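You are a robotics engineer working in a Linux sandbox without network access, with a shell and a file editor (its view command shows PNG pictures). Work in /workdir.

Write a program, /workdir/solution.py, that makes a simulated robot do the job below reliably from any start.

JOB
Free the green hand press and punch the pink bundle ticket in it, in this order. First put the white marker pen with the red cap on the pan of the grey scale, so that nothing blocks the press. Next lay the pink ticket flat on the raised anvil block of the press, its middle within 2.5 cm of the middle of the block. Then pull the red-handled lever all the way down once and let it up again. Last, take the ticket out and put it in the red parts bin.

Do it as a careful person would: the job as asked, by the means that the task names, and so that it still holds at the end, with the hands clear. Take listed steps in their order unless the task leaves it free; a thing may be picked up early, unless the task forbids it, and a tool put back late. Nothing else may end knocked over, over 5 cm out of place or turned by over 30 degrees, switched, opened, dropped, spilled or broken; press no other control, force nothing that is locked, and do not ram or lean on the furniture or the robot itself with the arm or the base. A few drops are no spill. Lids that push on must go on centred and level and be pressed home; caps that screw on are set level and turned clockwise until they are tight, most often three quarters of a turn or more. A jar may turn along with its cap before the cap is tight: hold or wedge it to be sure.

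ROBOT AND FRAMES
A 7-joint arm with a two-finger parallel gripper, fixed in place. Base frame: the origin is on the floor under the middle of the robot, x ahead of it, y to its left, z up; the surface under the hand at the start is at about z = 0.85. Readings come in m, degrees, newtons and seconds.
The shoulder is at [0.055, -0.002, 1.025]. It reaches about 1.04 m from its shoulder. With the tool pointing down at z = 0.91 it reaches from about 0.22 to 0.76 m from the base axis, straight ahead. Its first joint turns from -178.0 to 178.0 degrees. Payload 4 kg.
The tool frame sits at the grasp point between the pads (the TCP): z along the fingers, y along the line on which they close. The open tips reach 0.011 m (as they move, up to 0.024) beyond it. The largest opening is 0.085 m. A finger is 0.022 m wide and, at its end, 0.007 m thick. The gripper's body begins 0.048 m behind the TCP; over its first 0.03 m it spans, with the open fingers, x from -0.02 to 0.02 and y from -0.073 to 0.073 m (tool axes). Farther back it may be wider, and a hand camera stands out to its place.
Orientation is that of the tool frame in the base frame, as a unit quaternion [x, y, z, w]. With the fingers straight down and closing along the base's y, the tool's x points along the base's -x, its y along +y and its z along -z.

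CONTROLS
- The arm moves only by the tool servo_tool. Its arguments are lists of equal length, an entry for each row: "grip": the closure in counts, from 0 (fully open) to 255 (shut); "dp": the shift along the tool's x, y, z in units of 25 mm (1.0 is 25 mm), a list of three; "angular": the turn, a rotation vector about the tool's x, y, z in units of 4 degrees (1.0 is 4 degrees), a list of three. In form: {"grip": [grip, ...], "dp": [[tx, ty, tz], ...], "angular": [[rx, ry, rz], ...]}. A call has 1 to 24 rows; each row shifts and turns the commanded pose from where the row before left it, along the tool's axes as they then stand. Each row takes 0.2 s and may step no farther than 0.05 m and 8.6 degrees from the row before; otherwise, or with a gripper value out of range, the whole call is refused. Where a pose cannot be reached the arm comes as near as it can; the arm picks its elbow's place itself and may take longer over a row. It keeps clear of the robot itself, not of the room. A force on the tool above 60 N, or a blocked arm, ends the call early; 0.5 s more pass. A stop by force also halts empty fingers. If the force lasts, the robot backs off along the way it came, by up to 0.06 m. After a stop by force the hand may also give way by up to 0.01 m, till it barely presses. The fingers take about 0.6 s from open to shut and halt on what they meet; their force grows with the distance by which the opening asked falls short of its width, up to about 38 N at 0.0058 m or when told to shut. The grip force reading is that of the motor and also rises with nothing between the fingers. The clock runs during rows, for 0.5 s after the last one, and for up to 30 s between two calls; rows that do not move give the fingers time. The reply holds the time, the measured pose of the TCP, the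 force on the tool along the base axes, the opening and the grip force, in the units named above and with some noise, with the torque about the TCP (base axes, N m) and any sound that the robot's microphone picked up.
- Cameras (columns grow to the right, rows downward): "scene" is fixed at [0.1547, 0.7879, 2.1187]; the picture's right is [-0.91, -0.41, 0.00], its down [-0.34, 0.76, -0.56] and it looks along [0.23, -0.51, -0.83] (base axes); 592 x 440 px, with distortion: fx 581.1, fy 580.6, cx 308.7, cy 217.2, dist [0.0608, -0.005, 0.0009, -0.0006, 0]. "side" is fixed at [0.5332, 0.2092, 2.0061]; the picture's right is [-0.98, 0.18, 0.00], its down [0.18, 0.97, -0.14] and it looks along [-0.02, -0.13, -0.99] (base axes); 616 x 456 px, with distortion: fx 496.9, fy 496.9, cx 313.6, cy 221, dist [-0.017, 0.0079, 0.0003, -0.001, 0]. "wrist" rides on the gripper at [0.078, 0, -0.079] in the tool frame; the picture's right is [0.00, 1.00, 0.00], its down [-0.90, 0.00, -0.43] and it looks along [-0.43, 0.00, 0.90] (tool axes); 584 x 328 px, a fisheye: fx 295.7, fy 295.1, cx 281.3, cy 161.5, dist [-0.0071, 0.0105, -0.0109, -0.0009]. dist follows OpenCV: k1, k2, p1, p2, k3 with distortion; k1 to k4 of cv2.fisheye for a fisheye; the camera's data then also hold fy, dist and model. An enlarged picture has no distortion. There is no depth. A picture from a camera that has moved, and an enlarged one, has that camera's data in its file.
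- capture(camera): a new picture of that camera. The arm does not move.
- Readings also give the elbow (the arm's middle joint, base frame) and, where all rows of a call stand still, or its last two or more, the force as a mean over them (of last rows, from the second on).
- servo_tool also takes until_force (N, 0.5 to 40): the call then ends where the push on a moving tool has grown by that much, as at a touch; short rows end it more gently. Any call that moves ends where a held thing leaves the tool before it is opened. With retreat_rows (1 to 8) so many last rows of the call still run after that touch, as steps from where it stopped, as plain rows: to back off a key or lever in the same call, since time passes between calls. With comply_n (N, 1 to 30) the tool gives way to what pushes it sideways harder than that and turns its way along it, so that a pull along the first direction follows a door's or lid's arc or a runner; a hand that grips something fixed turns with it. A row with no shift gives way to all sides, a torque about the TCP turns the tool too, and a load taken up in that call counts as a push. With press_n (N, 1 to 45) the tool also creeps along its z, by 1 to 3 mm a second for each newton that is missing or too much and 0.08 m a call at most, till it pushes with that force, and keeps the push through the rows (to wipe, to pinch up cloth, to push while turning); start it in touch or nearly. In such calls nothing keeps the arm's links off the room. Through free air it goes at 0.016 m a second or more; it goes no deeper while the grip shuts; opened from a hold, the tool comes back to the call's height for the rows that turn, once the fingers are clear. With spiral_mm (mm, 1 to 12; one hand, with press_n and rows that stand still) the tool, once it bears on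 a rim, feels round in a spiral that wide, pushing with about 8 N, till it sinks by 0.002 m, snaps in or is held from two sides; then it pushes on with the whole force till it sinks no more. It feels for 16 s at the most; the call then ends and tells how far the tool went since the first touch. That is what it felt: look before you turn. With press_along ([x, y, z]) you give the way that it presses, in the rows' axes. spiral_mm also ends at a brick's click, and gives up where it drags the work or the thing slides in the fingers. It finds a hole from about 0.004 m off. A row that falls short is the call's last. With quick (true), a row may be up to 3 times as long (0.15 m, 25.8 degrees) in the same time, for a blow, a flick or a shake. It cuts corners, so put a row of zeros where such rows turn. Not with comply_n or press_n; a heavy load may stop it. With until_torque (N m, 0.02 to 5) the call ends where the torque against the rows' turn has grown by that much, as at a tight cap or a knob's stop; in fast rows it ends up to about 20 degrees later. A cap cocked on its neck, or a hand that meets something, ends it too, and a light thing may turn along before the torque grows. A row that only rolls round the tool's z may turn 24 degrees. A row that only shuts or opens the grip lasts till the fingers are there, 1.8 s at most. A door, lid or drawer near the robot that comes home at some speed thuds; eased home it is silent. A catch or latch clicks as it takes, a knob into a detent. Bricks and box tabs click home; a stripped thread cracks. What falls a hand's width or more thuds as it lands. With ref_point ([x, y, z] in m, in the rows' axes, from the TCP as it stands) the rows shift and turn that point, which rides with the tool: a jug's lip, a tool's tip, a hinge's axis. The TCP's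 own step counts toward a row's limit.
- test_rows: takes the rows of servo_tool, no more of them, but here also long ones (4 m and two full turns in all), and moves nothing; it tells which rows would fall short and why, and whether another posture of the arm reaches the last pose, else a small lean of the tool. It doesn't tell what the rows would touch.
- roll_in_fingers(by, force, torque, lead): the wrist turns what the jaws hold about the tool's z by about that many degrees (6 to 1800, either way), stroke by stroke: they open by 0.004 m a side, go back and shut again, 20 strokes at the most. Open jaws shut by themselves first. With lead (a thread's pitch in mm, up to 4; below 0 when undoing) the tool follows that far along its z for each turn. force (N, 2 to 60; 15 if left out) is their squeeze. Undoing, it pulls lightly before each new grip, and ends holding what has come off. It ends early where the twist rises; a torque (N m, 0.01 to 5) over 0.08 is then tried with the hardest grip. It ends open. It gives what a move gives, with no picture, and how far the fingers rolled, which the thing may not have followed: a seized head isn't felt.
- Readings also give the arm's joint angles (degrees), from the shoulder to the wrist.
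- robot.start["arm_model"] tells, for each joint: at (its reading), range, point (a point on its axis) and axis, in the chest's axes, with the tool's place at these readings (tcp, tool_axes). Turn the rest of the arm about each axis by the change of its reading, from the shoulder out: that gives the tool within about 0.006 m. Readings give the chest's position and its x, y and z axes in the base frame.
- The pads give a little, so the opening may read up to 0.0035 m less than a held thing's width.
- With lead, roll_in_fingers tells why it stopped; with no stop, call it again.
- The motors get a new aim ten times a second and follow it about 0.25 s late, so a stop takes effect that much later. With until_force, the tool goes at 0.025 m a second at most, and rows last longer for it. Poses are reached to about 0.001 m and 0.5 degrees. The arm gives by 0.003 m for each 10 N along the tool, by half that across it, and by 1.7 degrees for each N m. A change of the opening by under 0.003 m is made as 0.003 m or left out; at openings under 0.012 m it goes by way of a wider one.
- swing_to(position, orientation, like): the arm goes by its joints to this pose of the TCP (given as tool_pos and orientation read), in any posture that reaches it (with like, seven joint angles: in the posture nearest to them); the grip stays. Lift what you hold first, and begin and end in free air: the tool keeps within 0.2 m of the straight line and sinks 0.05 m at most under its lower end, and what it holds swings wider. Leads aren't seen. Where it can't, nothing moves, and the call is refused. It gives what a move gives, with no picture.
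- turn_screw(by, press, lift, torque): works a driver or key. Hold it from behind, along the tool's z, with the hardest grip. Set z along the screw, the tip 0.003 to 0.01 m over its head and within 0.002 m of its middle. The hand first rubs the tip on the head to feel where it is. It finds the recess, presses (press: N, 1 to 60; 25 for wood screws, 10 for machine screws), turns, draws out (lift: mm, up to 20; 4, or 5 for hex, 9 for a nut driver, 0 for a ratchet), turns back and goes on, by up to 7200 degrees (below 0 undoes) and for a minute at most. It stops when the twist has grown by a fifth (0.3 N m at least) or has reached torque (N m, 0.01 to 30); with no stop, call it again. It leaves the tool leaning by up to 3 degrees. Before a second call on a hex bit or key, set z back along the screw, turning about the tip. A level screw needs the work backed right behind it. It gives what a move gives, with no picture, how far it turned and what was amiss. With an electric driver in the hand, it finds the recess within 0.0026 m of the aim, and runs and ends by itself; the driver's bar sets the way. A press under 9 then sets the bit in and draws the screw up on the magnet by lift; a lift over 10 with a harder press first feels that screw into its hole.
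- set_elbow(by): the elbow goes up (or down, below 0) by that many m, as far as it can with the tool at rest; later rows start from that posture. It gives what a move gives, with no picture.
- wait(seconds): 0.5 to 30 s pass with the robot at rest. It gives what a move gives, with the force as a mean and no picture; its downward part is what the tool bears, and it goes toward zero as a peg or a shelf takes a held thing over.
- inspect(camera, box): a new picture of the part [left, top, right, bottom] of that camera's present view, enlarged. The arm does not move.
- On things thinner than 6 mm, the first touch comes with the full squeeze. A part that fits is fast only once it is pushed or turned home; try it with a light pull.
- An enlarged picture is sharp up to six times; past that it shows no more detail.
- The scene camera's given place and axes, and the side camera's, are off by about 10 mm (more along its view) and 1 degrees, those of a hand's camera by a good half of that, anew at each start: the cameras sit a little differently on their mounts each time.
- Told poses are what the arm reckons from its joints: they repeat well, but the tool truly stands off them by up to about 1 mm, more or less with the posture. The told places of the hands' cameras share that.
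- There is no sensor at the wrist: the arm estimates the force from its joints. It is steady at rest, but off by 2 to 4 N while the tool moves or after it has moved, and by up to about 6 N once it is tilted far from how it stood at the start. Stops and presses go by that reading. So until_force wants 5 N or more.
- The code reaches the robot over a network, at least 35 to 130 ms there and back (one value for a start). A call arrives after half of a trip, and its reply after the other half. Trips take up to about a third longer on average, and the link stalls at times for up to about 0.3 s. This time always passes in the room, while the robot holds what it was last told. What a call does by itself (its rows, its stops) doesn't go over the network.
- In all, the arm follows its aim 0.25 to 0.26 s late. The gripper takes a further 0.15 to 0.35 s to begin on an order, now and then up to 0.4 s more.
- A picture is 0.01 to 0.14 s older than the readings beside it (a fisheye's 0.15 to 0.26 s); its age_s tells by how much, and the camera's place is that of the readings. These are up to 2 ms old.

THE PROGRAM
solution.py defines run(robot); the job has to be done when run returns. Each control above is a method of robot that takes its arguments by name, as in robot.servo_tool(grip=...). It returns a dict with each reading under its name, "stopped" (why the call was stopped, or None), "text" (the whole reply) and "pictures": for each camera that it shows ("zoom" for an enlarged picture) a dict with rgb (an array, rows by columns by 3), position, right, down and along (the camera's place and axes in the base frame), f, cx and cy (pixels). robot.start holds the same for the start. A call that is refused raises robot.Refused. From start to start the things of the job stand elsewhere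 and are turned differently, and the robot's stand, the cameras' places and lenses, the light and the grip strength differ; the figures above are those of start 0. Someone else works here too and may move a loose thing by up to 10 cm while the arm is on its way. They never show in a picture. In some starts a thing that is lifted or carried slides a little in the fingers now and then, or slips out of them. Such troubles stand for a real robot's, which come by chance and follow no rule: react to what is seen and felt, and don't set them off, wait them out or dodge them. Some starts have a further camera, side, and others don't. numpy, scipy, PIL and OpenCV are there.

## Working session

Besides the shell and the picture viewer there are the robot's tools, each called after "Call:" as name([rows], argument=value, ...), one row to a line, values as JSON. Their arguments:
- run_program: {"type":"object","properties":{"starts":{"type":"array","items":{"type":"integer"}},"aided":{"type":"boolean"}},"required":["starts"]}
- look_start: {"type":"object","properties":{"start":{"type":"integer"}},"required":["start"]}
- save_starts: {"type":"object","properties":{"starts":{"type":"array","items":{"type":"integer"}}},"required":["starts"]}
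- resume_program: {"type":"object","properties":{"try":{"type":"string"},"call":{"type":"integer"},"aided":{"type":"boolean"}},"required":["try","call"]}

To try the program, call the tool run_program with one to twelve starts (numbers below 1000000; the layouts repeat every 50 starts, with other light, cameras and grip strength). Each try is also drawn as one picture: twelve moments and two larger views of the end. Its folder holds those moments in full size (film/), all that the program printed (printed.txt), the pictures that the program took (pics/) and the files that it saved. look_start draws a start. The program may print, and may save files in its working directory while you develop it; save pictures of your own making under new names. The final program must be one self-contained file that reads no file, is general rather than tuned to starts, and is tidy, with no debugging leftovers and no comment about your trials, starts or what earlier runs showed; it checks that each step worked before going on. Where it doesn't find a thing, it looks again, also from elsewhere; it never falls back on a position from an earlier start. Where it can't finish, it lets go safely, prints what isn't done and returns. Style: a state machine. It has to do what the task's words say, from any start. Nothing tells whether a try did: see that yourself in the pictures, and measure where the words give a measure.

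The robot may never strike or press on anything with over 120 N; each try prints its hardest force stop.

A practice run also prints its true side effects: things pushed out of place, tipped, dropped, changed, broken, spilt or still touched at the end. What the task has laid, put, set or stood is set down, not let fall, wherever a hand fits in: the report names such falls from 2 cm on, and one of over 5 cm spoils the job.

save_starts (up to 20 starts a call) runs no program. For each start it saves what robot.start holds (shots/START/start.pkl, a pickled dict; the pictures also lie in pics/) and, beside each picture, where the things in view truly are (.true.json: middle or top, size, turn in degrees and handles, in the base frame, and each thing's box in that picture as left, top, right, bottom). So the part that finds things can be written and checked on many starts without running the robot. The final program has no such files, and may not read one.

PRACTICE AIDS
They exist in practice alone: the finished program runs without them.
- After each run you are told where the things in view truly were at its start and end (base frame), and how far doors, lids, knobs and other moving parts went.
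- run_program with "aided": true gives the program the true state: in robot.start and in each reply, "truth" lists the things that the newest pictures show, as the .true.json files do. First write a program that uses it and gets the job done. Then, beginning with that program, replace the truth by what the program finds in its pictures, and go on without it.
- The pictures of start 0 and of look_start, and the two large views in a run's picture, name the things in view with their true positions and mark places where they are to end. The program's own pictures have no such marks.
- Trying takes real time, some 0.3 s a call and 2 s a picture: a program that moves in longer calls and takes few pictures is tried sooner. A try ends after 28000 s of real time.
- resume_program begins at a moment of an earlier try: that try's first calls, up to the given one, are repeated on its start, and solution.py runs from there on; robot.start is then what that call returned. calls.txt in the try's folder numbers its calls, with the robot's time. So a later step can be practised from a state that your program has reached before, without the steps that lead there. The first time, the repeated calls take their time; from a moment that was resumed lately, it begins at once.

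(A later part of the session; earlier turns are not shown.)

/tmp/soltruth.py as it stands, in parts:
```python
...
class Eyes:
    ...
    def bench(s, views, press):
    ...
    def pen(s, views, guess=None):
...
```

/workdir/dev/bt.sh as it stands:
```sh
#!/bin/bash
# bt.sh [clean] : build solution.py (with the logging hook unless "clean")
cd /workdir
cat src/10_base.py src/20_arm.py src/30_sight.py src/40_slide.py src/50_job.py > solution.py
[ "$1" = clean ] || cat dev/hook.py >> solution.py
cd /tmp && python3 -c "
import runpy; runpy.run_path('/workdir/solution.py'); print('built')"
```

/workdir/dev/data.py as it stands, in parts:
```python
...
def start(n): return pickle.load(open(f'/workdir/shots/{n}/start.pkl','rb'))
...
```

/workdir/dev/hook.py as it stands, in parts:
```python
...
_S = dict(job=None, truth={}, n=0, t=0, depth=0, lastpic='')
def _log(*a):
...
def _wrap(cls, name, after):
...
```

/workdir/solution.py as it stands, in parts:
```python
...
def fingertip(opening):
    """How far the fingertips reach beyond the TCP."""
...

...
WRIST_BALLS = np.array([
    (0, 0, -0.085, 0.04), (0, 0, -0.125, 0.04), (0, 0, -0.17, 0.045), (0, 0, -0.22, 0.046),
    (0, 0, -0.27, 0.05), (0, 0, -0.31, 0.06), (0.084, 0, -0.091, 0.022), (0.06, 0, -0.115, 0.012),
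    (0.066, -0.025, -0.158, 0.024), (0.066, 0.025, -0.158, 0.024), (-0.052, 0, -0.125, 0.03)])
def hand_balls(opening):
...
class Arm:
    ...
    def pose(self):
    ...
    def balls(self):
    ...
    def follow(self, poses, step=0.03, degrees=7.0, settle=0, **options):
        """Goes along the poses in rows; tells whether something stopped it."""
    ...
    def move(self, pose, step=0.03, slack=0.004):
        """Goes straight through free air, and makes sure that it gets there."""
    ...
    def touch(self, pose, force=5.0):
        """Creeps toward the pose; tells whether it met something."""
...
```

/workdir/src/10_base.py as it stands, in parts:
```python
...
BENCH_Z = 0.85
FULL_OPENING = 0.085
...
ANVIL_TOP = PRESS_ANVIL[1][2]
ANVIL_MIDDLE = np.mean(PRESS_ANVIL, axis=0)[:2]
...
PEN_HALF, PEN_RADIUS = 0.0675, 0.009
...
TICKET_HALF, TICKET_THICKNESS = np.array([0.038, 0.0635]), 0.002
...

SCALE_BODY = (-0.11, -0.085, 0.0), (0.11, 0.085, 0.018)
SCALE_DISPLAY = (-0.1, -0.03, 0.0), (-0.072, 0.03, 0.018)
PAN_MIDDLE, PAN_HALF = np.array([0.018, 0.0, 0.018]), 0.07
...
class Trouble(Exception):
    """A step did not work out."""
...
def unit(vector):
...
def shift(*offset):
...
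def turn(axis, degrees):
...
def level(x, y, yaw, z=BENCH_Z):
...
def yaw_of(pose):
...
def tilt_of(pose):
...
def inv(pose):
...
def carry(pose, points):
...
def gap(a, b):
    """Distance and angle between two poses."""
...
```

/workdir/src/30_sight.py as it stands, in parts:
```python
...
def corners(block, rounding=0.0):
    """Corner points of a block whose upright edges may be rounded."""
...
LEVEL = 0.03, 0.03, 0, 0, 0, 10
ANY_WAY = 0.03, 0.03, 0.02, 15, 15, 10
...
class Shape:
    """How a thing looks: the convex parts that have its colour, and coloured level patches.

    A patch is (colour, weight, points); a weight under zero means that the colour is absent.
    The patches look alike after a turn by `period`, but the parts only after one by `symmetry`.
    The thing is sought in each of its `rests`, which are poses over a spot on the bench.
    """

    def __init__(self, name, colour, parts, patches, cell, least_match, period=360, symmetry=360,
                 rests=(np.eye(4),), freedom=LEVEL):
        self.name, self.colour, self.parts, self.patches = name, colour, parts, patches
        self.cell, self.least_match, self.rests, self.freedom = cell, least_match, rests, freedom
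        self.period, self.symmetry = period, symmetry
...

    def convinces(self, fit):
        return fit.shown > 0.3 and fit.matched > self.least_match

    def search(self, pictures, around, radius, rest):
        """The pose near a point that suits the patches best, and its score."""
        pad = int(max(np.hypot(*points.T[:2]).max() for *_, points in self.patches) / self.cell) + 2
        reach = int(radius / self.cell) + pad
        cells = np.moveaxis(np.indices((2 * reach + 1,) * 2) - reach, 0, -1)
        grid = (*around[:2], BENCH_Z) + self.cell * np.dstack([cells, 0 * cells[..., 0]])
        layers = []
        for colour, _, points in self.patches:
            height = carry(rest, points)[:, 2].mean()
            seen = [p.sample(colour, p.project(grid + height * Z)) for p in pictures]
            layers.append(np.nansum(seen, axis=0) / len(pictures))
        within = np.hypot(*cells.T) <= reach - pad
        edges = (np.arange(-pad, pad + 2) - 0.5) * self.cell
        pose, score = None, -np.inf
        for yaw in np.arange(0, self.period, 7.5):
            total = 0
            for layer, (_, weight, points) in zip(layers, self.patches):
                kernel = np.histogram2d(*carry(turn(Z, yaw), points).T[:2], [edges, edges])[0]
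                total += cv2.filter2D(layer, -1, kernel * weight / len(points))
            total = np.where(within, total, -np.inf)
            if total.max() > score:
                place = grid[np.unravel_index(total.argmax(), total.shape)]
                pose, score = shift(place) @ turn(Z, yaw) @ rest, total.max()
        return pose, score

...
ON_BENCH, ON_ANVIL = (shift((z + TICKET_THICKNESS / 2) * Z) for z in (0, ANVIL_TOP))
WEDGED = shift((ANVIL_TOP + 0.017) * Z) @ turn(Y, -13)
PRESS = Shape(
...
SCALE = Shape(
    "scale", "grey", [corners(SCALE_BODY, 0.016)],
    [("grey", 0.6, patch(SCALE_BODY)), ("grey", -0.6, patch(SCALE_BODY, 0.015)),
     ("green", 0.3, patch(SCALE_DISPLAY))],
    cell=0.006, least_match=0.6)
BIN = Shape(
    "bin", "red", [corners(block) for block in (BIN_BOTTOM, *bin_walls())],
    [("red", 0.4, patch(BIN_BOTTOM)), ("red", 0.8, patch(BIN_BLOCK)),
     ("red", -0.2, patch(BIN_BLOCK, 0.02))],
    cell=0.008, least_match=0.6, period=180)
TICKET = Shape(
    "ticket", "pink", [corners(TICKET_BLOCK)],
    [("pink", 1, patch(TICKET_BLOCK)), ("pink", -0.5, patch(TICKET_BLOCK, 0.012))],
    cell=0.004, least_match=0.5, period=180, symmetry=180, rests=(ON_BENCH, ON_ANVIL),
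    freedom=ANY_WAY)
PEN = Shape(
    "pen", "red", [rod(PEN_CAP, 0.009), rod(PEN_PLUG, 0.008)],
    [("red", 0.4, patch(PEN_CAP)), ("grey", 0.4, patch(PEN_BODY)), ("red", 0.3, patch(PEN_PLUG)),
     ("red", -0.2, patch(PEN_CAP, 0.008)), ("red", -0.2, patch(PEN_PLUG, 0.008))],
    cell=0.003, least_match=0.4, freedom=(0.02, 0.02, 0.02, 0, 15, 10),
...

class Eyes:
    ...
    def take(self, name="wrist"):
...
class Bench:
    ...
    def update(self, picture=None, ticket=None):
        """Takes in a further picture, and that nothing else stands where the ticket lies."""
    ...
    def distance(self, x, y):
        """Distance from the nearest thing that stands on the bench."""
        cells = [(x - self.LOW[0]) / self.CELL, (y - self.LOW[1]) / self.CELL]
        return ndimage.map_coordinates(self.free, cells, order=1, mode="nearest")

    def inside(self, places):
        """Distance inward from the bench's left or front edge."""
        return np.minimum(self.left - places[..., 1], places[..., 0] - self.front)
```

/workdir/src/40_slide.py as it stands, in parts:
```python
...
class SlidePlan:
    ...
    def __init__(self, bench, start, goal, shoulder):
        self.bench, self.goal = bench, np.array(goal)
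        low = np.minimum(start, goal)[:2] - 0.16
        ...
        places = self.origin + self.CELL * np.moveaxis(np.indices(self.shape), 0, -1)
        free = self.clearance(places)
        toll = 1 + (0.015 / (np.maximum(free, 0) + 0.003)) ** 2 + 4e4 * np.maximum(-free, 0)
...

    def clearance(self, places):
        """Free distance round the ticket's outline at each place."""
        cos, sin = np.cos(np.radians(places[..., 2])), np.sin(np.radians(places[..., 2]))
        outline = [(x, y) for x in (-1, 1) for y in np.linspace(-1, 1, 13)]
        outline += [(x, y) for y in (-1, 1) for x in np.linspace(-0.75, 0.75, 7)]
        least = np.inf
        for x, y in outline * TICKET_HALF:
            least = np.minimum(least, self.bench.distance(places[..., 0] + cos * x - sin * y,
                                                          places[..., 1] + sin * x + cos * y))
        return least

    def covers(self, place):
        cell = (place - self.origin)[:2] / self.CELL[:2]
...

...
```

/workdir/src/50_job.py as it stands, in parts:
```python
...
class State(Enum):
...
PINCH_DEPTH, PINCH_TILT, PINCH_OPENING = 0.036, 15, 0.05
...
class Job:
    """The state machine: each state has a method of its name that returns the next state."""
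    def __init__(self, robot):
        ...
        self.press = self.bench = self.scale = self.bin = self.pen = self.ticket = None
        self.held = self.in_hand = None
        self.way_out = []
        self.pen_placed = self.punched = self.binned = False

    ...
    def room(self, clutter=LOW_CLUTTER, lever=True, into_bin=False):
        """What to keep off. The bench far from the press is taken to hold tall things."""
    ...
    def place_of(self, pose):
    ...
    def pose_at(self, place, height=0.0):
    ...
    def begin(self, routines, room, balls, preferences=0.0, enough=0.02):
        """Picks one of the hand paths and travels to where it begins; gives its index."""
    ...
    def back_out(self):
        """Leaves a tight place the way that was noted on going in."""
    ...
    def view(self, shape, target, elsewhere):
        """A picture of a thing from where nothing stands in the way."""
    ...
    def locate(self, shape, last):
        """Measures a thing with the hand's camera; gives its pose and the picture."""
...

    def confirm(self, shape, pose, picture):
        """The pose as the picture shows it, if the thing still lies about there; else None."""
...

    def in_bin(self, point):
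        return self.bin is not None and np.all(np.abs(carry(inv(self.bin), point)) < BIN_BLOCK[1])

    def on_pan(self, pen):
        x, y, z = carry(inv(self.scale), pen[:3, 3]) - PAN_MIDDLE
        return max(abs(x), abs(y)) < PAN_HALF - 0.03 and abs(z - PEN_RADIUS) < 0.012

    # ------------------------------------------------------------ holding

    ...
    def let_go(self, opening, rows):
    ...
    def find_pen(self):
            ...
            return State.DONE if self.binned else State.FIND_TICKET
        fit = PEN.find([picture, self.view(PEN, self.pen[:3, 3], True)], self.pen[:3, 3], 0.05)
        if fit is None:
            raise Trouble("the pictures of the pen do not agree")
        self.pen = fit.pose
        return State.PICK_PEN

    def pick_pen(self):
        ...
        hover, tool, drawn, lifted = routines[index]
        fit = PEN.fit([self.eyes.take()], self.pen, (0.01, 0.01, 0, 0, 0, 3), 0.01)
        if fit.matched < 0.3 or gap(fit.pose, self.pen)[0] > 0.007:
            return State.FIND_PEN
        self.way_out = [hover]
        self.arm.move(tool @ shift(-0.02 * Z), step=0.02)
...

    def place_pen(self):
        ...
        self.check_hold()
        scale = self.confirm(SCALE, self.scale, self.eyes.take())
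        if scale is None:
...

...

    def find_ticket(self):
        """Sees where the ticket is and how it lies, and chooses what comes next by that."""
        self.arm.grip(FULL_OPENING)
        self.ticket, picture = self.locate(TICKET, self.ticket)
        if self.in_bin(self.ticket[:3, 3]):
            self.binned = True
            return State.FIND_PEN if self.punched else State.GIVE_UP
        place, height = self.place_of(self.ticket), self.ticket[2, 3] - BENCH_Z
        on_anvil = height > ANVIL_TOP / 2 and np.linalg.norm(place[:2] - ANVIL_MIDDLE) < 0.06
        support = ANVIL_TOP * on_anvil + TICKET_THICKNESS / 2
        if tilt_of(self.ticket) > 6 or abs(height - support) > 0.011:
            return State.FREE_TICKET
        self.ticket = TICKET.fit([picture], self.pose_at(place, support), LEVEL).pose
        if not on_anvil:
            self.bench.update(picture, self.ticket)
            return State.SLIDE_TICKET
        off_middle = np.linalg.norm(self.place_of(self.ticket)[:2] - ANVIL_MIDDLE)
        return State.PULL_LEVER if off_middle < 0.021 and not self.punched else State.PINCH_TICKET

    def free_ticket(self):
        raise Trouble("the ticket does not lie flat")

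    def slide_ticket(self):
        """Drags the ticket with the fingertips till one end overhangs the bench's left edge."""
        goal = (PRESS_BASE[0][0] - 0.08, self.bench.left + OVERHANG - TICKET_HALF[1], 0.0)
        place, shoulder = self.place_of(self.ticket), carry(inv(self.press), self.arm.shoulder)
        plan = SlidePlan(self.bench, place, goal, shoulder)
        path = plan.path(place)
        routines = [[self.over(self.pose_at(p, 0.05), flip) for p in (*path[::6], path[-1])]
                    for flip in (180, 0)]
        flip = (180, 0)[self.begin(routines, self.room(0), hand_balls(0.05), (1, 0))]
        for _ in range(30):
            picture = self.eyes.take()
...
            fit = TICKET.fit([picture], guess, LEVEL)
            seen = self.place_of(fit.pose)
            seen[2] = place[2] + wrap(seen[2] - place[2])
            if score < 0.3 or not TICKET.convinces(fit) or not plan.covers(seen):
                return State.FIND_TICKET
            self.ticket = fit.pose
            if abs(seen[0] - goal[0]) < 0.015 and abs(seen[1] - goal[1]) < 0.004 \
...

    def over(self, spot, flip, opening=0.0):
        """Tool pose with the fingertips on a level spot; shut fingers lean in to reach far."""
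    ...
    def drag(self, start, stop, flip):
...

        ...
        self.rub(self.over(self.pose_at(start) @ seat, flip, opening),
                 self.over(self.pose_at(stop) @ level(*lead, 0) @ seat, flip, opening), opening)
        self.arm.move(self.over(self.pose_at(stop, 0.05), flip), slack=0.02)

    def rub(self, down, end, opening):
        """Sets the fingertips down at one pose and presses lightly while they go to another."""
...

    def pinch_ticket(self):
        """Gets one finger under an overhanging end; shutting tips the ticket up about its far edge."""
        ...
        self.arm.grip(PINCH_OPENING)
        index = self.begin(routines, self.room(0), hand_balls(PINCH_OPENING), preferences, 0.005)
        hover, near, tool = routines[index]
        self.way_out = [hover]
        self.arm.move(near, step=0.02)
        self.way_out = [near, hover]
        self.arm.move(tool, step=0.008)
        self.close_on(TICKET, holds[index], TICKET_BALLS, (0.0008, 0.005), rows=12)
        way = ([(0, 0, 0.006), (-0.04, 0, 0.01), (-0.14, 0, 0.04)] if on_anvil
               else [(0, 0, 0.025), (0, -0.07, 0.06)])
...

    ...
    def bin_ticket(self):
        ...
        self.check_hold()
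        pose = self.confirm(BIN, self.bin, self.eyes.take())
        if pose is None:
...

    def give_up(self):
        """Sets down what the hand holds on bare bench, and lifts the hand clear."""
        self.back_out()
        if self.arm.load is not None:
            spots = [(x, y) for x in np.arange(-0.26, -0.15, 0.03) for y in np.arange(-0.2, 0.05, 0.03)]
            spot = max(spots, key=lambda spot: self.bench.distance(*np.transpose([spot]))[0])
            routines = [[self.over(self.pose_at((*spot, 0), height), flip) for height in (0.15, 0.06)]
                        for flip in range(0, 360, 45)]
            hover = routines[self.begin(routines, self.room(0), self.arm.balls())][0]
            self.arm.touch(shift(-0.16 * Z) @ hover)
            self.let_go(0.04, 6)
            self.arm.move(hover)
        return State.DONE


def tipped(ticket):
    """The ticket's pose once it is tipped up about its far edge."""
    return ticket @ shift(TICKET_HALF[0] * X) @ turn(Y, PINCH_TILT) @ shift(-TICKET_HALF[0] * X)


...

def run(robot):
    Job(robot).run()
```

```bash
cd /workdir && python3 - <<'EOF'
p='src/10_base.py'; s=open(p).read()
s=s.replace('''SCALE_BODY = (-0.11, -0.085, 0.0), (0.11, 0.085, 0.018)
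''','''SCALE_TOP = (-0.1075, -0.0825, 0.009), (0.1075, 0.0825, 0.018)
''')
open(p,'w').write(s)

p='src/30_sight.py'; s=open(p).read()
s=s.replace("[corners(SCALE_BODY, 0.016)]","[corners(SCALE_TOP, 0.0135)]").replace("SCALE_BODY","SCALE_TOP")
a=s.index('    The patches look alike after'); b=s.index('    def convinces')
s=s[:a]+'''    The patches look alike after a turn by `period`. The thing is sought in each of its `rests`:
    these are poses over a spot on the bench, each with the least score that its patches need.
    """

    def __init__(self, name, colour, parts, patches, cell, least_match, period=360,
                 rests=((np.eye(4), 0.3),), freedom=LEVEL):
        self.name, self.colour, self.parts, self.patches = name, colour, parts, patches
        self.cell, self.least_match, self.period = cell, least_match, period
        self.rests, self.freedom = rests, freedom

    def find(self, pictures, around, radius):
        """The fit of the thing within `radius` of a point, or None if it is not there."""
        fits = []
        for rest, least_score in self.rests:
            spot, score = self.search(pictures, around, radius, rest)
            if score > least_score:
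                guesses = [spot @ turn(Z, yaw) @ rest for yaw in range(0, 360, self.period)]
                fits += [self.fit(pictures, guess, self.freedom, 4 * self.cell) for guess in guesses]
            if any(fit.matched > 0.9 and self.convinces(fit) for fit in fits):
                break
        return max(filter(self.convinces, fits), key=lambda fit: fit.matched, default=None)

    def lying(self, pictures, pose, tilt, height):
        """The pose fitted anew as level, if it is within that tilt and height of a level rest."""
        for rest, _ in self.rests:
            guess = level(*pose[:2, 3], yaw_of(pose)) @ rest
            if tilt_of(rest) < 1 and tilt_of(pose) < tilt and gap(guess, pose)[0] < height:
                return self.fit(pictures, guess, LEVEL).pose
        return None

'''+s[b:]
s=s.replace('"""The pose near a point that suits the patches best, and its score."""','"""The level pose on the bench near a point that suits the patches best, and its score."""')
s=s.replace("kernel = np.histogram2d(*carry(turn(Z, yaw), points).T[:2], [edges, edges])[0]","turned = carry(turn(Z, yaw) @ rest, points)\n                kernel = np.histogram2d(*turned.T[:2], [edges, edges])[0]")
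s=s.replace("shift(place) @ turn(Z, yaw) @ rest, total.max()","shift(place) @ turn(Z, yaw), total.max()")
s=s.replace('''period=180, symmetry=180, rests=(ON_BENCH, ON_ANVIL),
    freedom=ANY_WAY)''','''period=180, freedom=ANY_WAY,
    rests=[(ON_BENCH, 0.4), (ON_ANVIL, 0.4), *((rest, 0.75) for rest in LEANING)])''')
s=s.replace('''WEDGED = shift(''','''LEANING = [shift(half * np.sin(np.radians(tilt)) * Z) @ turn(axis, tilt)
           for half, axis in zip(TICKET_HALF, (Y, X)) for tilt in (30, 55)]
WEDGED = shift(''')
s=s.replace('''    rests=(shift(PEN_RADIUS * Z), shift((PAN_MIDDLE[2] + PEN_RADIUS) * Z), WEDGED))''',
'''    rests=[(shift((PAN_MIDDLE[2] + PEN_RADIUS) * Z), 0.3), (shift(PEN_RADIUS * Z), 0.3),
           (WEDGED, 0.3)])''')
s=s.replace('''    def inside(self, places):''','''    def clearance(self, places):
        """Free distance round the ticket's outline at each place (x, y, yaw)."""
        cos, sin = np.cos(np.radians(places[..., 2])), np.sin(np.radians(places[..., 2]))
        outline = [(x, y) for x in (-1, 1) for y in np.linspace(-1, 1, 13)]
        outline += [(x, y) for y in (-1, 0, 1) for x in np.linspace(-0.75, 0.75, 7)]
        least = np.inf
        for x, y in outline * TICKET_HALF:
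            least = np.minimum(least, self.distance(places[..., 0] + cos * x - sin * y,
                                                    places[..., 1] + sin * x + cos * y))
        return least

    def inside(self, places):''')
s=s.replace('''        cells = [(x - self.LOW[0]) / self.CELL, (y - self.LOW[1]) / self.CELL]
        return ndimage.map_coordinates(self.free, cells, order=1, mode="nearest")
''','''        cells = np.array([x - self.LOW[0], y - self.LOW[1]])[..., None] / self.CELL
        return ndimage.map_coordinates(self.free, cells, order=1, mode="nearest")[..., 0]
''')
open(p,'w').write(s)

p='src/40_slide.py'; s=open(p).read()
a=s.index('    def clearance(self, places):'); b=s.index('    def covers')
s=s[:a]+s[b:]
s=s.replace("free = self.clearance(places)","free = bench.clearance(places)").replace("self.clearance(","self.bench.clearance(")
open(p,'w').write(s)

p='src/50_job.py'; s=open(p).read()
s=s.replace("self.held = self.in_hand = None\n        self.way_out","self.held = self.in_hand = self.doubted = None\n        self.way_out")
a=s.index('    def confirm(self'); b=s.index('    def in_bin')
s=s[:a]+'''    def confirm(self, shape, pose):
        """Looks from where the hand is: the thing's pose, or None if it seems to have been moved.

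        A pose that was doubted, and then measured alike again, stands.
        """
        fit = shape.fit([self.eyes.take()], pose, LEVEL, 0.012)
        if shape.convinces(fit) and gap(fit.pose, pose)[0] < 0.015:
            return fit.pose
        doubted, self.doubted = self.doubted, pose
        return pose if doubted is not None and gap(doubted, pose)[0] < 0.008 else None

'''+s[b:]
a=s.index('    def on_pan(self'); b=s.index('    # ------------------------------------------------------------ holding')
s=s[:a]+'''    def on_pan(self, pen):
        return np.abs(carry(inv(self.scale), pen[:3, 3]) - PAN_MIDDLE)[:2].max() < PAN_HALF - 0.03

'''+s[b:]
s=s.replace('''        fit = PEN.find([picture, self.view(PEN, self.pen[:3, 3], True)], self.pen[:3, 3], 0.05)
        if fit is None:
            raise Trouble("the pictures of the pen do not agree")
        self.pen = fit.pose
''','''        pictures = [picture, self.view(PEN, self.pen[:3, 3], True)]
        fit = PEN.find(pictures, self.pen[:3, 3], 0.05)
        if fit is None:
            raise Trouble("the pictures of the pen do not agree")
        lying = PEN.lying(pictures, fit.pose, 7, 0.009)
        self.pen = fit.pose if lying is None else lying
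''')
s=s.replace('''        fit = PEN.fit([self.eyes.take()], self.pen, (0.01, 0.01, 0, 0, 0, 3), 0.01)
        if fit.matched < 0.3 or gap(fit.pose, self.pen)[0] > 0.007:
            return State.FIND_PEN
''','''        if self.confirm(PEN, self.pen, 0.007) is None:
            return State.FIND_PEN
''')
s=s.replace("def confirm(self, shape, pose):","def confirm(self, shape, pose, leeway=0.015):").replace("gap(fit.pose, pose)[0] < 0.015:\n            return fit.pose","gap(fit.pose, pose)[0] < leeway:\n            return fit.pose")
s=s.replace("self.confirm(SCALE, self.scale, self.eyes.take())","self.confirm(SCALE, self.scale)").replace("self.confirm(BIN, self.bin, self.eyes.take())","self.confirm(BIN, self.bin)")
a=s.index('    def find_ticket(self):'); b=s.index('    def slide_ticket(self):')
s=s[:a]+'''    def find_ticket(self):
        """Sees where the ticket is and how it lies, and chooses what comes next by that."""
        self.arm.grip(FULL_OPENING)
        untouched = self.ticket is None
        self.ticket, picture = self.locate(TICKET, self.ticket)
        if self.in_bin(self.ticket[:3, 3]):
            self.binned = True
            return State.FIND_PEN if self.punched else State.GIVE_UP
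        lying = TICKET.lying([picture], self.ticket, 4, 0.007)
        if lying is None:
            pictures = [picture, self.view(TICKET, self.ticket[:3, 3], True)]
            fit = TICKET.find(pictures, self.ticket[:3, 3], 0.05)
            if fit is None:
                raise Trouble("the pictures of the ticket do not agree")
            self.ticket, lying = fit.pose, TICKET.lying(pictures, fit.pose, 5, 0.008)
        if lying is None:
            return State.FREE_TICKET
        self.ticket, place = lying, self.place_of(lying)
        if lying[2, 3] < BENCH_Z + ANVIL_TOP:
            self.bench.update(picture, lying if untouched else None)
            return State.SLIDE_TICKET if self.bench.clearance(place) > -0.01 else State.FREE_TICKET
        off_middle = np.linalg.norm(place[:2] - ANVIL_MIDDLE)
        if off_middle < 0.021 and not self.punched:
            return State.PULL_LEVER
        return State.PINCH_TICKET if off_middle < 0.06 else State.FREE_TICKET

    def free_ticket(self):
        """Draws a ticket that leans or lies on something the shortest way onto bare bench."""
        ticket, place = inv(self.press) @ self.ticket, self.place_of(self.ticket)
        ways = np.array([distance * turn(Z, bearing)[:3, 0] for bearing in range(0, 360, 15)
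                         for distance in np.arange(0.03, 0.3, 0.01)])
        costs = (np.linalg.norm(ways, axis=1) - 0.1 * unit(ways) @ ticket[:3, 2] + 0.3 * ways[:, 0]
                 + 10 * np.maximum(0.012 - self.bench.clearance(place + ways), 0)
                 + 10 * np.maximum(0.05 - self.bench.inside(place + ways), 0))
        way = ways[costs.argmin()]
        spots = carry(ticket, [(*(TICKET_HALF - 0.014) * (x, y), TICKET_THICKNESS)
                               for x in (-1, 0, 1) for y in np.linspace(-1, 1, 5)])
        merits = (np.minimum(self.bench.distance(*spots.T[:2]), 0.02) - spots[:, 2]
                  + 0.3 * spots @ unit(way) + 5 * np.minimum(self.bench.inside(spots) - 0.01, 0))
        drag = shift(self.press[:3, :3] @ way)
        downs, preferences = [], []
        for index, lean, side, flip in product(
                np.argsort(-merits)[:3], (0, 15, 30), range(0, 360, 60), range(0, 360, 90)):
            slant = turn(Z, side) @ turn(Y, lean) @ turn(X, 180) @ turn(Z, flip)
            downs.append(self.press @ shift(spots[index]) @ slant @ shift(-fingertip(0) * Z))
            preferences.append(50 * merits[index] - lean / 30)
        routines = [[shift(0.08 * Z) @ down, shift(0.015 * Z) @ down, shift(0.015 * Z) @ drag @ down]
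                    for down in downs]
        self.arm.grip(0.0)
        down = downs[self.begin(routines, self.room(0), hand_balls(0), preferences, 0.012)]
        self.rub(down, drag @ down, 0.0, creep=0.04, step=0.004)
        self.ticket = drag @ self.ticket
        return State.FIND_TICKET

'''+s[b:]
s=s.replace('''            guess, score = TICKET.search([picture], self.ticket[:3, 3], 0.06, ON_BENCH)
            fit = TICKET.fit([picture], guess, LEVEL)''','''            spot, score = TICKET.search([picture], self.ticket[:3, 3], 0.06, ON_BENCH)
            fit = TICKET.fit([picture], spot @ ON_BENCH, LEVEL)''')
s=s.replace('''                 self.over(self.pose_at(stop) @ level(*lead, 0) @ seat, flip, opening), opening)''',
'''                 self.over(self.pose_at(stop) @ level(*lead, 0) @ seat, flip, opening), opening,
                 creep=0.012, step=0.005 if opening else 0.008)''')
a=s.index('    def rub(self'); b=s.index('    def pinch_ticket(self):')
s=s[:a]+'''    def rub(self, down, end, opening, creep, step):
        """Sets the fingertips down at one pose and presses lightly while they go to another."""
        self.arm.opening = opening
        self.arm.move(shift(0.04 * Z) @ down)
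        self.way_out = [shift(0.06 * Z) @ down]
        self.arm.move(shift(creep * Z) @ down, step=0.012)
        tips = carry(down, fingertip(opening) * Z)
        if not self.arm.touch(shift((BENCH_Z - 0.006 - tips[2]) * Z) @ down):
            raise Trouble("the fingertips did not meet the ticket")
        end = shift((self.arm.aim[2, 3] - down[2, 3]) * Z) @ end
        self.arm.follow([end], step=step, degrees=3, settle=3,
                        press_n=8, press_along=(-down[2, :3]).tolist())
        self.arm.aim, self.way_out = self.arm.pose, []
        self.arm.move(shift((0.02 + creep) * Z) @ self.arm.pose, slack=0.02)

'''+s[b:]
s=s.replace('''        index = self.begin(routines, self.room(0), hand_balls(PINCH_OPENING), preferences, 0.005)
        hover, near, tool = routines[index]
''','''        try:
            index = self.begin(routines, self.room(0), hand_balls(PINCH_OPENING), preferences, 0.005)
        except Unreachable:
            return State.FREE_TICKET
        hover, near, tool = routines[index]
        if self.confirm(TICKET, ticket, 0.01) is None:
            return State.FIND_TICKET
''')
a=s.index('    def give_up(self):'); b=s.index('def tipped(ticket):')
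s=s[:a]+'''    def give_up(self):
        """Sets down what the hand holds on bare bench, and lifts the hand clear."""
        self.back_out()
        if self.arm.load is not None:
            places = np.array(list(product(np.arange(-0.4, 0, 0.02), np.arange(-0.3, 0.1, 0.02), [0])))
            free = np.minimum(self.bench.clearance(places), self.bench.inside(places) - 0.07)
            grip = inv(self.in_hand) if self.held is PEN else turn(X, 180)
            routines = [[self.pose_at(places[free.argmax()], z) @ turn(Z, yaw) @ grip
                         for z in (0.15, 0.07)] for yaw in range(0, 360, 45)]
            hover = routines[self.begin(routines, self.room(0), self.arm.balls())][0]
            self.arm.touch(shift(-0.16 * Z) @ hover)
            self.let_go(0.04, 6)
            self.arm.move(hover)
        return State.DONE


'''+s[b:]
open(p,'w').write(s)

p='dev/hook.py'; s=open(p).read()
s=s.replace("def run(robot):","""_wrap(Job, 'rub', lambda s, r, a, dt: _S['state'] == 'free_ticket' and _log('   rub', _S['n'], *[np.round(carry(inv(s.press), carry(q, fingertip(0) * Z)) * 1000).astype(int) for q in a[:2]], 'lean %.0f' % (180 - tilt_of(a[0]))))
def run(robot):""")
open(p,'w').write(s)
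EOF
cat > dev/drops.py <<'EOF'
# ======== dev: let the ticket go on purpose, to practise the recovery
_bin, _lay = Job.bin_ticket, Job.lay_ticket
def _rng(j):
    if 'rng' not in _S: _S['rng'] = np.random.default_rng(int(np.sum(j.arm.robot.start['pictures']['wrist']['rgb'], dtype=np.int64)))
    return _S['rng']
def _drop_bin(self):
    _S['drops'] = _S.get('drops', 0) + 1
    if _S['drops'] > 2: return _bin(self)
    r = _rng(self); _S['job'] = self; _S['state'] = 'bin_ticket'; _log('STATE bin_ticket call', _S['n'], 'DROP')
    spot = [(-0.02, -0.19), (-0.15, -0.31), (-0.07, -0.08), (-0.16, -0.17), (-0.08, -0.28)][r.integers(5)] + r.uniform(-0.03, 0.03, 2)
    pitch = r.uniform(20, 70); h = r.uniform(0.11, 0.17)
    routines = [[self.pose_at((*spot, yaw), h) @ turn(Y, pitch) @ inv(self.in_hand)] for yaw in r.uniform(-70, 20, 8)]
    self.begin(routines, self.room(0), self.arm.balls())
    _log('TROUBLE deliberate drop at', spot * 1000, round(h, 2), round(pitch))
    self.arm.grip(0.03); self.arm.load = None
    raise Trouble('deliberate')
def _drop_lay(self):
    _S['lays'] = _S.get('lays', 0) + 1
    if _S['lays'] > 1: return _lay(self)
    r = _rng(self); _S['job'] = self; _S['state'] = 'lay_ticket'; _log('STATE lay_ticket call', _S['n'], 'DROP')
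    u = r.uniform(-0.125, -0.04)
    self.begin([[self.pose_at((-0.137, 0.012, 0), 0.07) @ turn(Y, 15) @ inv(self.in_hand)]], self.room(0), WRIST_BALLS)
    back = self.arm.aim
    self.arm.move(self.pose_at((u, 0.012, 0), 0.062) @ turn(Y, 15) @ inv(self.in_hand))
    _log('TROUBLE deliberate drop at', round(u * 1000))
    self.arm.grip(0.02); self.arm.move(shift(self.press[:3, :3] @ (0, 0.04, 0)) @ self.arm.aim); self.arm.load = None; self.way_out = [shift(self.press[:3, :3] @ (0, 0.04, 0.03)) @ back]
    raise Trouble('deliberate')
Job.bin_ticket, Job.lay_ticket = _drop_bin, _drop_lay
VISITS = 25
EOF
dev/bt.sh; cat dev/drops.py >> solution.py; grep -n "SCALE_BODY" solution.py
```

```text
built
```

Call:
run_program(starts=[14,15,16,17,18,19], aided=true)

```text
start 14: the program ran to its end; ended at 660 s after 414 calls; force stops 0; side effects: tally was pushed out of place; picture: runs/015_start14/film.png
truly, at the start (base frame, m): marker pen middle [0.523, 0.379, 0.907], turned 1.0 degrees; bench scale pan top [0.394, 0.02, 0.868], turned -90.0 degrees; bundle ticket middle [0.322, 0.328, 0.851], turned 90.0 degrees; snap press anvil top [0.541, 0.38, 0.89], turned -90.0 degrees; snap press lever middle [0.532, 0.38, 1.046], turned to -55.0 degrees (shut -55.0, open 0.0); packed bin middle [0.613, -0.03, 0.912], turned 90.0 degrees; bench scale middle [0.376, 0.02, 0.859], turned -90.0 degrees; bench scale tare button middle [0.29, -0.035, 0.869], slid to -0.0 (shut 0.0, open 0.002); zero key middle [0.562, 0.156, 0.897], slid to -0.0 (shut 0.0, open 0.005); sealer arm middle [0.556, -0.286, 0.985], turned to -16.0 degrees (shut -16.0, open 0.0); poly bag middle [0.349, -0.24, 0.85], its own corners [[0.276, -0.19, 0.85], [0.276, -0.29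, 0.851], [0.416, -0.29, 0.85], [0.416, -0.19, 0.85]], 100% lying open; leather tab middle [0.376, 0.22, 0.852], turned -90.0 degrees; count key middle [0.562, 0.199, 0.897], slid to -0.0 (shut 0.0, open 0.005); tally counter middle [0.556, 0.18, 0.871], turned -90.0 degrees; bag sealer middle [0.556, -0.32, 0.9], turned -90.0 degrees
truly, at the end (base frame, m): 
truly, parts that move: snap press lever turns from -55 (shut) to 0 (open) degrees: -55 at the start, -55 to -0 on the way, -55 at the end; bench scale tare button slides from 0 (shut) to 2 (open) mm: -0 at the start, -0 to -0 on the way, -0 at the end; zero key slides from 0 (shut) to 5 (open) mm: -0 at the start, -0 to -0 on the way, -0 at the end; sealer arm turns from -16 (shut) to 0 (open) degrees: -16 at the start, -16 to -16 on the way, -16 at the end; count key slides from 0 (shut) to 5 (open) mm: -0 at the start, -0 to -0 on the way, -0 at the end
LAY_TICKET: deliberate
BIN_TICKET: deliberate
BIN_TICKET: deliberate

start 15: the program ran to its end; ended at 849 s after 499 calls; force stops 0; side effects: leather tab was pushed out of place; ticket was dropped, not set down; bundle ticket was let fall 11 cm into its place; picture: runs/015_start15/film.png
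truly, at the start (base frame, m): marker pen middle [0.603, -0.137, 0.907], turned -44.0 degrees; bench scale pan top [0.257, -0.3, 0.868], turned -135.0 degrees; bundle ticket middle [0.497, -0.066, 0.851], turned 45.0 degrees; snap press anvil top [0.616, -0.149, 0.89], turned -135.0 degrees; snap press lever middle [0.61, -0.143, 1.046], turned to -55.0 degrees (shut -55.0, open 0.0); packed bin middle [0.408, -0.646, 0.912], turned -42.0 degrees; leather tab middle [0.386, -0.146, 0.852], turned -135.0 degrees; count key middle [0.503, -0.292, 0.897], slid to -0.0 (shut 0.0, open 0.005); zero key middle [0.472, -0.322, 0.897], slid to -0.0 (shut 0.0, open 0.005); bench scale middle [0.245, -0.287, 0.859], turned -135.0 degrees; tally counter middle [0.485, -0.301, 0.871], turned -135.0 degrees; bench scale tare button middle [0.145, -0.265, 0.869], slid to -0.0 (shut 0.0, open 0.002)
truly, at the end (base frame, m): marker pen middle [0.261, -0.297, 0.877], turned -179.0 degrees; bench scale pan top [0.257, -0.3, 0.868], turned -135.0 degrees; bundle ticket middle [0.394, -0.362, 0.861], turned -87.0 degrees; snap press anvil top [0.616, -0.149, 0.89], turned -135.0 degrees; snap press lever middle [0.61, -0.143, 1.046], turned to -55.0 degrees (shut -55.0, open 0.0); packed bin middle [0.408, -0.646, 0.912], turned -42.0 degrees; zero key middle [0.473, -0.323, 0.897], slid to -0.0 (shut 0.0, open 0.005); tally counter middle [0.486, -0.301, 0.871], turned -135.0 degrees; count key middle [0.504, -0.292, 0.897], slid to -0.0 (shut 0.0, open 0.005); parts scoop middle [0.598, -0.443, 0.871], turned -135.0 degrees; bench scale middle [0.245, -0.287, 0.859], turned -135.0 degrees; sealer arm middle [0.156, -0.63, 0.985], turned to -16.0 degrees (shut -16.0, open 0.0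); bench scale tare button middle [0.145, -0.265, 0.869], slid to -0.0 (shut 0.0, open 0.002); bag sealer middle [0.132, -0.655, 0.9], turned -135.0 degrees; poly bag middle [0.042, -0.452, 0.85], its own corners [[0.025, -0.365, 0.85], [-0.045, -0.436, 0.851], [0.054, -0.535, 0.85], [0.125, -0.464, 0.85]], 100% lying open
truly, parts that move: snap press lever turns from -55 (shut) to 0 (open) degrees: -55 at the start, -55 to 0 on the way, -55 at the end; count key slides from 0 (shut) to 5 (open) mm: -0 at the start, -0 to -0 on the way, -0 at the end; zero key slides from 0 (shut) to 5 (open) mm: -0 at the start, -0 to -0 on the way, -0 at the end; bench scale tare button slides from 0 (shut) to 2 (open) mm: -0 at the start, -0 to -0 on the way, -0 at the end; sealer arm turns from -16 (shut) to 0 (open) degrees: -16 at the start, -16 to -16 on the way, -16 at the end
LAY_TICKET: deliberate
BIN_TICKET: deliberate
BIN_TICKET: deliberate
Not done: the ticket is not in the bin

start 16: the program ran to its end; ended at 438 s after 278 calls; force stops 0; side effects: none; picture: runs/015_start16/film.png
truly, at the start (base frame, m): marker pen middle [0.579, -0.523, 0.907], turned -89.0 degrees; bench scale pan top [0.22, -0.394, 0.868], turned 180.0 degrees; bundle ticket middle [0.65, -0.351, 0.851], turned 0.0 degrees; snap press anvil top [0.58, -0.541, 0.89], turned 180.0 degrees; snap press lever middle [0.58, -0.532, 1.046], turned to -55.0 degrees (shut -55.0, open 0.0); packed bin middle [0.029, -0.73, 0.912], turned 84.0 degrees
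truly, at the end (base frame, m): marker pen middle [0.22, -0.392, 0.877], turned -136.0 degrees; bench scale pan top [0.22, -0.394, 0.868], turned -180.0 degrees; bundle ticket middle [0.602, -0.426, 0.862], turned 3.0 degrees; snap press anvil top [0.58, -0.541, 0.89], turned 180.0 degrees; snap press lever middle [0.58, -0.532, 1.046], turned to -55.0 degrees (shut -55.0, open 0.0); packed bin middle [0.029, -0.73, 0.912], turned 84.0 degrees; leather tab middle [0.42, -0.376, 0.852], turned -180.0 degrees; count key middle [0.399, -0.562, 0.897], slid to -0.0 (shut 0.0, open 0.005); tally counter middle [0.38, -0.556, 0.871], turned 180.0 degrees; zero key middle [0.356, -0.562, 0.897], slid to -0.0 (shut 0.0, open 0.005); top left drawer unit drawer middle [0.349, -0.463, 0.729], slid to 0.0 (shut 0.0, open 0.475); bench scale middle [0.22, -0.376, 0.859], turned -180.0 degrees; bench scale tare button middle [0.165, -0.29, 0.869], slid to -0.0 (shut 0.0, open 0.002)
truly, parts that move: snap press lever turns from -55 (shut) to 0 (open) degrees: -55 at the start, -55 to -55 on the way, -55 at the end; count key slides from 0 (shut) to 5 (open) mm: -0 at the start, -0 to -0 on the way, -0 at the end; zero key slides from 0 (shut) to 5 (open) mm: -0 at the start, -0 to -0 on the way, -0 at the end; top left drawer unit drawer slides from 0 (shut) to 475 (open) mm: 0 at the start, 0 to 0 on the way, 0 at the end; bench scale tare button slides from 0 (shut) to 2 (open) mm: -0 at the start, -0 to -0 on the way, -0 at the end; sealer arm turns from -16 (shut) to 0 (open) degrees: -16 at the start, -16 to -16 on the way, -16 at the end; second left drawer unit drawer slides from 0 (shut) to 475 (open) mm: 0 at the start, 0 to 0 on the way, 0 at the end
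LAY_TICKET: deliberate
FREE_TICKET: the arm does not reach there
FREE_TICKET: the arm does not reach there
FREE_TICKET: the arm does not reach there
FREE_TICKET: the arm does not reach there
FREE_TICKET: the arm does not reach there
FREE_TICKET: the arm does not reach there
FREE_TICKET: the arm does not reach there
FREE_TICKET: the arm does not reach there
FREE_TICKET: the arm does not reach there
FREE_TICKET: the arm does not reach there
FREE_TICKET: the arm does not reach there
FREE_TICKET: the arm does not reach there
FREE_TICKET: the arm does not reach there
FREE_TICKET: the arm does not reach there
FREE_TICKET: the arm does not reach there
FREE_TICKET: the arm does not reach there
FREE_TICKET: the arm does not reach there
FREE_TICKET: the arm does not reach there
FREE_TICKET: the arm does not reach there
FREE_TICKET: the arm does not reach there
Not done: the ticket is not punched
Not done: the ticket is not in the bin

start 17: the program ran to its end; ended at 851 s after 545 calls; force stops 1, the hardest at 60 N; side effects: none; picture: runs/015_start17/film.png
truly, at the start (base frame, m): marker pen middle [0.523, 0.379, 0.907], turned 1.0 degrees; bench scale pan top [0.394, 0.02, 0.868], turned -90.0 degrees; bundle ticket middle [0.238, 0.333, 0.851], turned 90.0 degrees; snap press anvil top [0.541, 0.38, 0.89], turned -90.0 degrees; snap press lever middle [0.532, 0.38, 1.046], turned to -55.0 degrees (shut -55.0, open 0.0); packed bin middle [0.613, -0.03, 0.912], turned 90.0 degrees; bench scale middle [0.376, 0.02, 0.859], turned -90.0 degrees; bench scale tare button middle [0.29, -0.035, 0.869], slid to -0.0 (shut 0.0, open 0.002); zero key middle [0.562, 0.156, 0.897], slid to -0.0 (shut 0.0, open 0.005); leather tab middle [0.376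, 0.22, 0.852], turned -90.0 degrees; sealer arm middle [0.556, -0.286, 0.985], turned to -16.0 degrees (shut -16.0, open 0.0); poly bag middle [0.349, -0.24, 0.85], its own corners [[0.276, -0.19, 0.85], [0.276, -0.29, 0.851], [0.416, -0.29, 0.85], [0.416, -0.19, 0.85]], 100% lying open; count key middle [0.562, 0.199, 0.897], slid to -0.0 (shut 0.0, open 0.005); tally counter middle [0.556, 0.18, 0.871], turned -90.0 degrees; bag sealer middle [0.556, -0.32, 0.9], turned -90.0 degrees
truly, at the end (base frame, m): marker pen middle [0.39, 0.016, 0.876], turned -45.0 degrees; bench scale pan top [0.394, 0.02, 0.868], turned -90.0 degrees; bundle ticket middle [0.609, -0.055, 0.855], turned -176.0 degrees; snap press anvil top [0.541, 0.38, 0.89], turned -90.0 degrees; snap press lever middle [0.532, 0.38, 1.046], turned to -55.0 degrees (shut -55.0, open 0.0); packed bin middle [0.613, -0.03, 0.913], turned 90.0 degrees; bench scale middle [0.376, 0.02, 0.859], turned -90.0 degrees; bench scale tare button middle [0.29, -0.035, 0.869], slid to -0.0 (shut 0.0, open 0.002); zero key middle [0.573, 0.156, 0.897], slid to -0.0 (shut 0.0, open 0.005); leather tab middle [0.371, 0.232, 0.852], turned -92.0 degrees; count key middle [0.575, 0.199, 0.897], slid to -0.0 (shut 0.0, open 0.005); tally counter middle [0.568, 0.18, 0.871], turned -92.0 degrees; poly bag middle [0.349, -0.24, 0.85], its own corners [[0.276, -0.19, 0.85], [0.276, -0.29, 0.851], [0.416, -0.29, 0.85], [0.416, -0.19, 0.85]], 100% lying open; sealer arm middle [0.556, -0.286, 0.985], turned to -16.0 degrees (shut -16.0, open 0.0)
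truly, parts that move: snap press lever turns from -55 (shut) to 0 (open) degrees: -55 at the start, -55 to 0 on the way, -55 at the end; bench scale tare button slides from 0 (shut) to 2 (open) mm: -0 at the start, -0 to -0 on the way, -0 at the end; zero key slides from 0 (shut) to 5 (open) mm: -0 at the start, -0 to -0 on the way, -0 at the end; sealer arm turns from -16 (shut) to 0 (open) degrees: -16 at the start, -16 to -16 on the way, -16 at the end; count key slides from 0 (shut) to 5 (open) mm: -0 at the start, -0 to -0 on the way, -0 at the end; top left drawer unit drawer slides from 0 (shut) to 475 (open) mm: 0 at the start, 0 to 0 on the way, 0 at the end; second left drawer unit drawer slides from 0 (shut) to 475 (open) mm: 0 at the start, 0 to 0 on the way, 0 at the end; third left drawer unit drawer slides from 0 (shut) to 475 (open) mm: -0 at the start, -0 to -0 on the way, -0 at the end
LAY_TICKET: deliberate
BIN_TICKET: deliberate
BIN_TICKET: deliberate

start 18: the program ran to its end; ended at 695 s after 413 calls; force stops 0; side effects: none; picture: runs/015_start18/film.png
truly, at the start (base frame, m): marker pen middle [0.523, 0.329, 0.907], turned 1.0 degrees; bench scale pan top [0.394, -0.03, 0.868], turned -90.0 degrees; bundle ticket middle [0.243, 0.4, 0.851], turned 90.0 degrees; snap press anvil top [0.541, 0.33, 0.89], turned -90.0 degrees; snap press lever middle [0.532, 0.33, 1.046], turned to -55.0 degrees (shut -55.0, open 0.0); packed bin middle [0.613, -0.08, 0.912], turned 90.0 degrees; bench scale middle [0.376, -0.03, 0.859], turned -90.0 degrees; bench scale tare button middle [0.29, -0.085, 0.869], slid to -0.0 (shut 0.0, open 0.002); zero key middle [0.562, 0.106, 0.897], slid to -0.0 (shut 0.0, open 0.005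); leather tab middle [0.376, 0.17, 0.852], turned -90.0 degrees; count key middle [0.562, 0.149, 0.897], slid to -0.0 (shut 0.0, open 0.005); tally counter middle [0.556, 0.13, 0.871], turned -90.0 degrees; poly bag middle [0.349, -0.29, 0.85], its own corners [[0.276, -0.24, 0.85], [0.276, -0.34, 0.851], [0.416, -0.34, 0.85], [0.416, -0.24, 0.85]], 100% lying open; sealer arm middle [0.556, -0.336, 0.985], turned to -16.0 degrees (shut -16.0, open 0.0)
truly, at the end (base frame, m): marker pen middle [0.391, -0.028, 0.877], turned -44.0 degrees; bench scale pan top [0.394, -0.03, 0.868], turned -90.0 degrees; bundle ticket middle [0.409, 0.348, 0.858], turned 90.0 degrees; snap press anvil top [0.541, 0.33, 0.89], turned -90.0 degrees; snap press lever middle [0.532, 0.33, 1.046], turned to -55.0 degrees (shut -55.0, open 0.0); packed bin middle [0.613, -0.08, 0.912], turned 90.0 degrees; leather tab middle [0.376, 0.17, 0.852], turned -90.0 degrees; count key middle [0.562, 0.149, 0.897], slid to -0.0 (shut 0.0, open 0.005); tally counter middle [0.556, 0.13, 0.871], turned -90.0 degrees; zero key middle [0.562, 0.106, 0.897], slid to -0.0 (shut 0.0, open 0.005); bench scale middle [0.376, -0.03, 0.859], turned -90.0 degrees; second left drawer unit drawer middle [0.463, 0.099, 0.585], slid to 0.0 (shut 0.0, open 0.475); parts scoop middle [0.736, 0.11, 0.871], turned -90.0 degrees
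truly, parts that move: snap press lever turns from -55 (shut) to 0 (open) degrees: -55 at the start, -55 to -55 on the way, -55 at the end; bench scale tare button slides from 0 (shut) to 2 (open) mm: -0 at the start, -0 to -0 on the way, -0 at the end; zero key slides from 0 (shut) to 5 (open) mm: -0 at the start, -0 to -0 on the way, -0 at the end; count key slides from 0 (shut) to 5 (open) mm: -0 at the start, -0 to -0 on the way, -0 at the end; sealer arm turns from -16 (shut) to 0 (open) degrees: -16 at the start, -16 to -16 on the way, -16 at the end; second left drawer unit drawer slides from 0 (shut) to 475 (open) mm: 0 at the start, 0 to 0 on the way, 0 at the end; top left drawer unit drawer slides from 0 (shut) to 475 (open) mm: 0 at the start, 0 to 0 on the way, 0 at the end
LAY_TICKET: deliberate
Not done: the ticket is not punched
Not done: the ticket is not in the bin

start 19: the program ran to its end; ended at 877 s after 528 calls; force stops 0; side effects: ticket was dropped, not set down; bundle ticket was let fall 10 cm into its place; picture: runs/015_start19/film.png
truly, at the start (base frame, m): marker pen middle [0.523, 0.479, 0.907], turned 1.0 degrees; bench scale pan top [0.394, 0.12, 0.868], turned -90.0 degrees; bundle ticket middle [0.431, 0.355, 0.851], turned 90.0 degrees; snap press anvil top [0.541, 0.48, 0.89], turned -90.0 degrees; snap press lever middle [0.532, 0.48, 1.046], turned to -55.0 degrees (shut -55.0, open 0.0); packed bin middle [0.736, -0.099, 0.912], turned -172.0 degrees; bench scale tare button middle [0.29, 0.065, 0.869], slid to -0.0 (shut 0.0, open 0.002); bench scale middle [0.376, 0.12, 0.859], turned -90.0 degrees; sealer arm middle [0.556, -0.186, 0.985], turned to -16.0 degrees (shut -16.0, open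 0.0); poly bag middle [0.349, -0.14, 0.85], its own corners [[0.276, -0.09, 0.85], [0.276, -0.19, 0.851], [0.416, -0.19, 0.85], [0.416, -0.09, 0.85]], 100% lying open; bag sealer middle [0.556, -0.22, 0.9], turned -90.0 degrees; zero key middle [0.562, 0.256, 0.897], slid to -0.0 (shut 0.0, open 0.005); poly bag middle [0.349, -0.265, 0.85], its own corners [[0.276, -0.215, 0.85], [0.276, -0.315, 0.851], [0.416, -0.315, 0.85], [0.416, -0.215, 0.85]], 100% lying open; tally counter middle [0.556, 0.28, 0.871], turned -90.0 degrees; count key middle [0.562, 0.299, 0.897], slid to -0.0 (shut 0.0, open 0.005); leather tab middle [0.376, 0.32, 0.852], turned -90.0 degrees
truly, at the end (base frame, m): marker pen middle [0.392, 0.123, 0.877], turned -45.0 degrees; bench scale pan top [0.394, 0.12, 0.868], turned -90.0 degrees; bundle ticket middle [0.451, 0.221, 0.865], turned 38.0 degrees; snap press anvil top [0.541, 0.48, 0.89], turned -90.0 degrees; snap press lever middle [0.532, 0.48, 1.046], turned to -55.0 degrees (shut -55.0, open 0.0); packed bin middle [0.736, -0.099, 0.912], turned -172.0 degrees; zero key middle [0.562, 0.256, 0.897], slid to -0.0 (shut 0.0, open 0.005); count key middle [0.562, 0.299, 0.897], slid to -0.0 (shut 0.0, open 0.005); tally counter middle [0.556, 0.28, 0.871], turned -90.0 degrees; leather tab middle [0.376, 0.32, 0.852], turned -90.0 degrees; bench scale middle [0.376, 0.12, 0.859], turned -90.0 degrees; parts scoop middle [0.736, 0.26, 0.871], turned -90.0 degrees; bench scale tare button middle [0.29, 0.065, 0.869], slid to -0.0 (shut 0.0, open 0.002); second left drawer unit drawer middle [0.463, 0.249, 0.585], slid to 0.0 (shut 0.0, open 0.475)
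truly, parts that move: snap press lever turns from -55 (shut) to 0 (open) degrees: -55 at the start, -55 to -0 on the way, -55 at the end; bench scale tare button slides from 0 (shut) to 2 (open) mm: -0 at the start, -0 to -0 on the way, -0 at the end; sealer arm turns from -16 (shut) to 0 (open) degrees: -16 at the start, -16 to -16 on the way, -16 at the end; zero key slides from 0 (shut) to 5 (open) mm: -0 at the start, -0 to -0 on the way, -0 at the end; count key slides from 0 (shut) to 5 (open) mm: -0 at the start, -0 to -0 on the way, -0 at the end; second left drawer unit drawer slides from 0 (shut) to 475 (open) mm: 0 at the start, 0 to 0 on the way, 0 at the end; third left drawer unit drawer slides from 0 (shut) to 475 (open) mm: -0 at the start, -0 to -0 on the way, -0 at the end
PINCH_TICKET: the fingers did not get the ticket
LAY_TICKET: deliberate
BIN_TICKET: the arm would not swing there
BIN_TICKET: deliberate
Not done: the ticket is not in the bin
```

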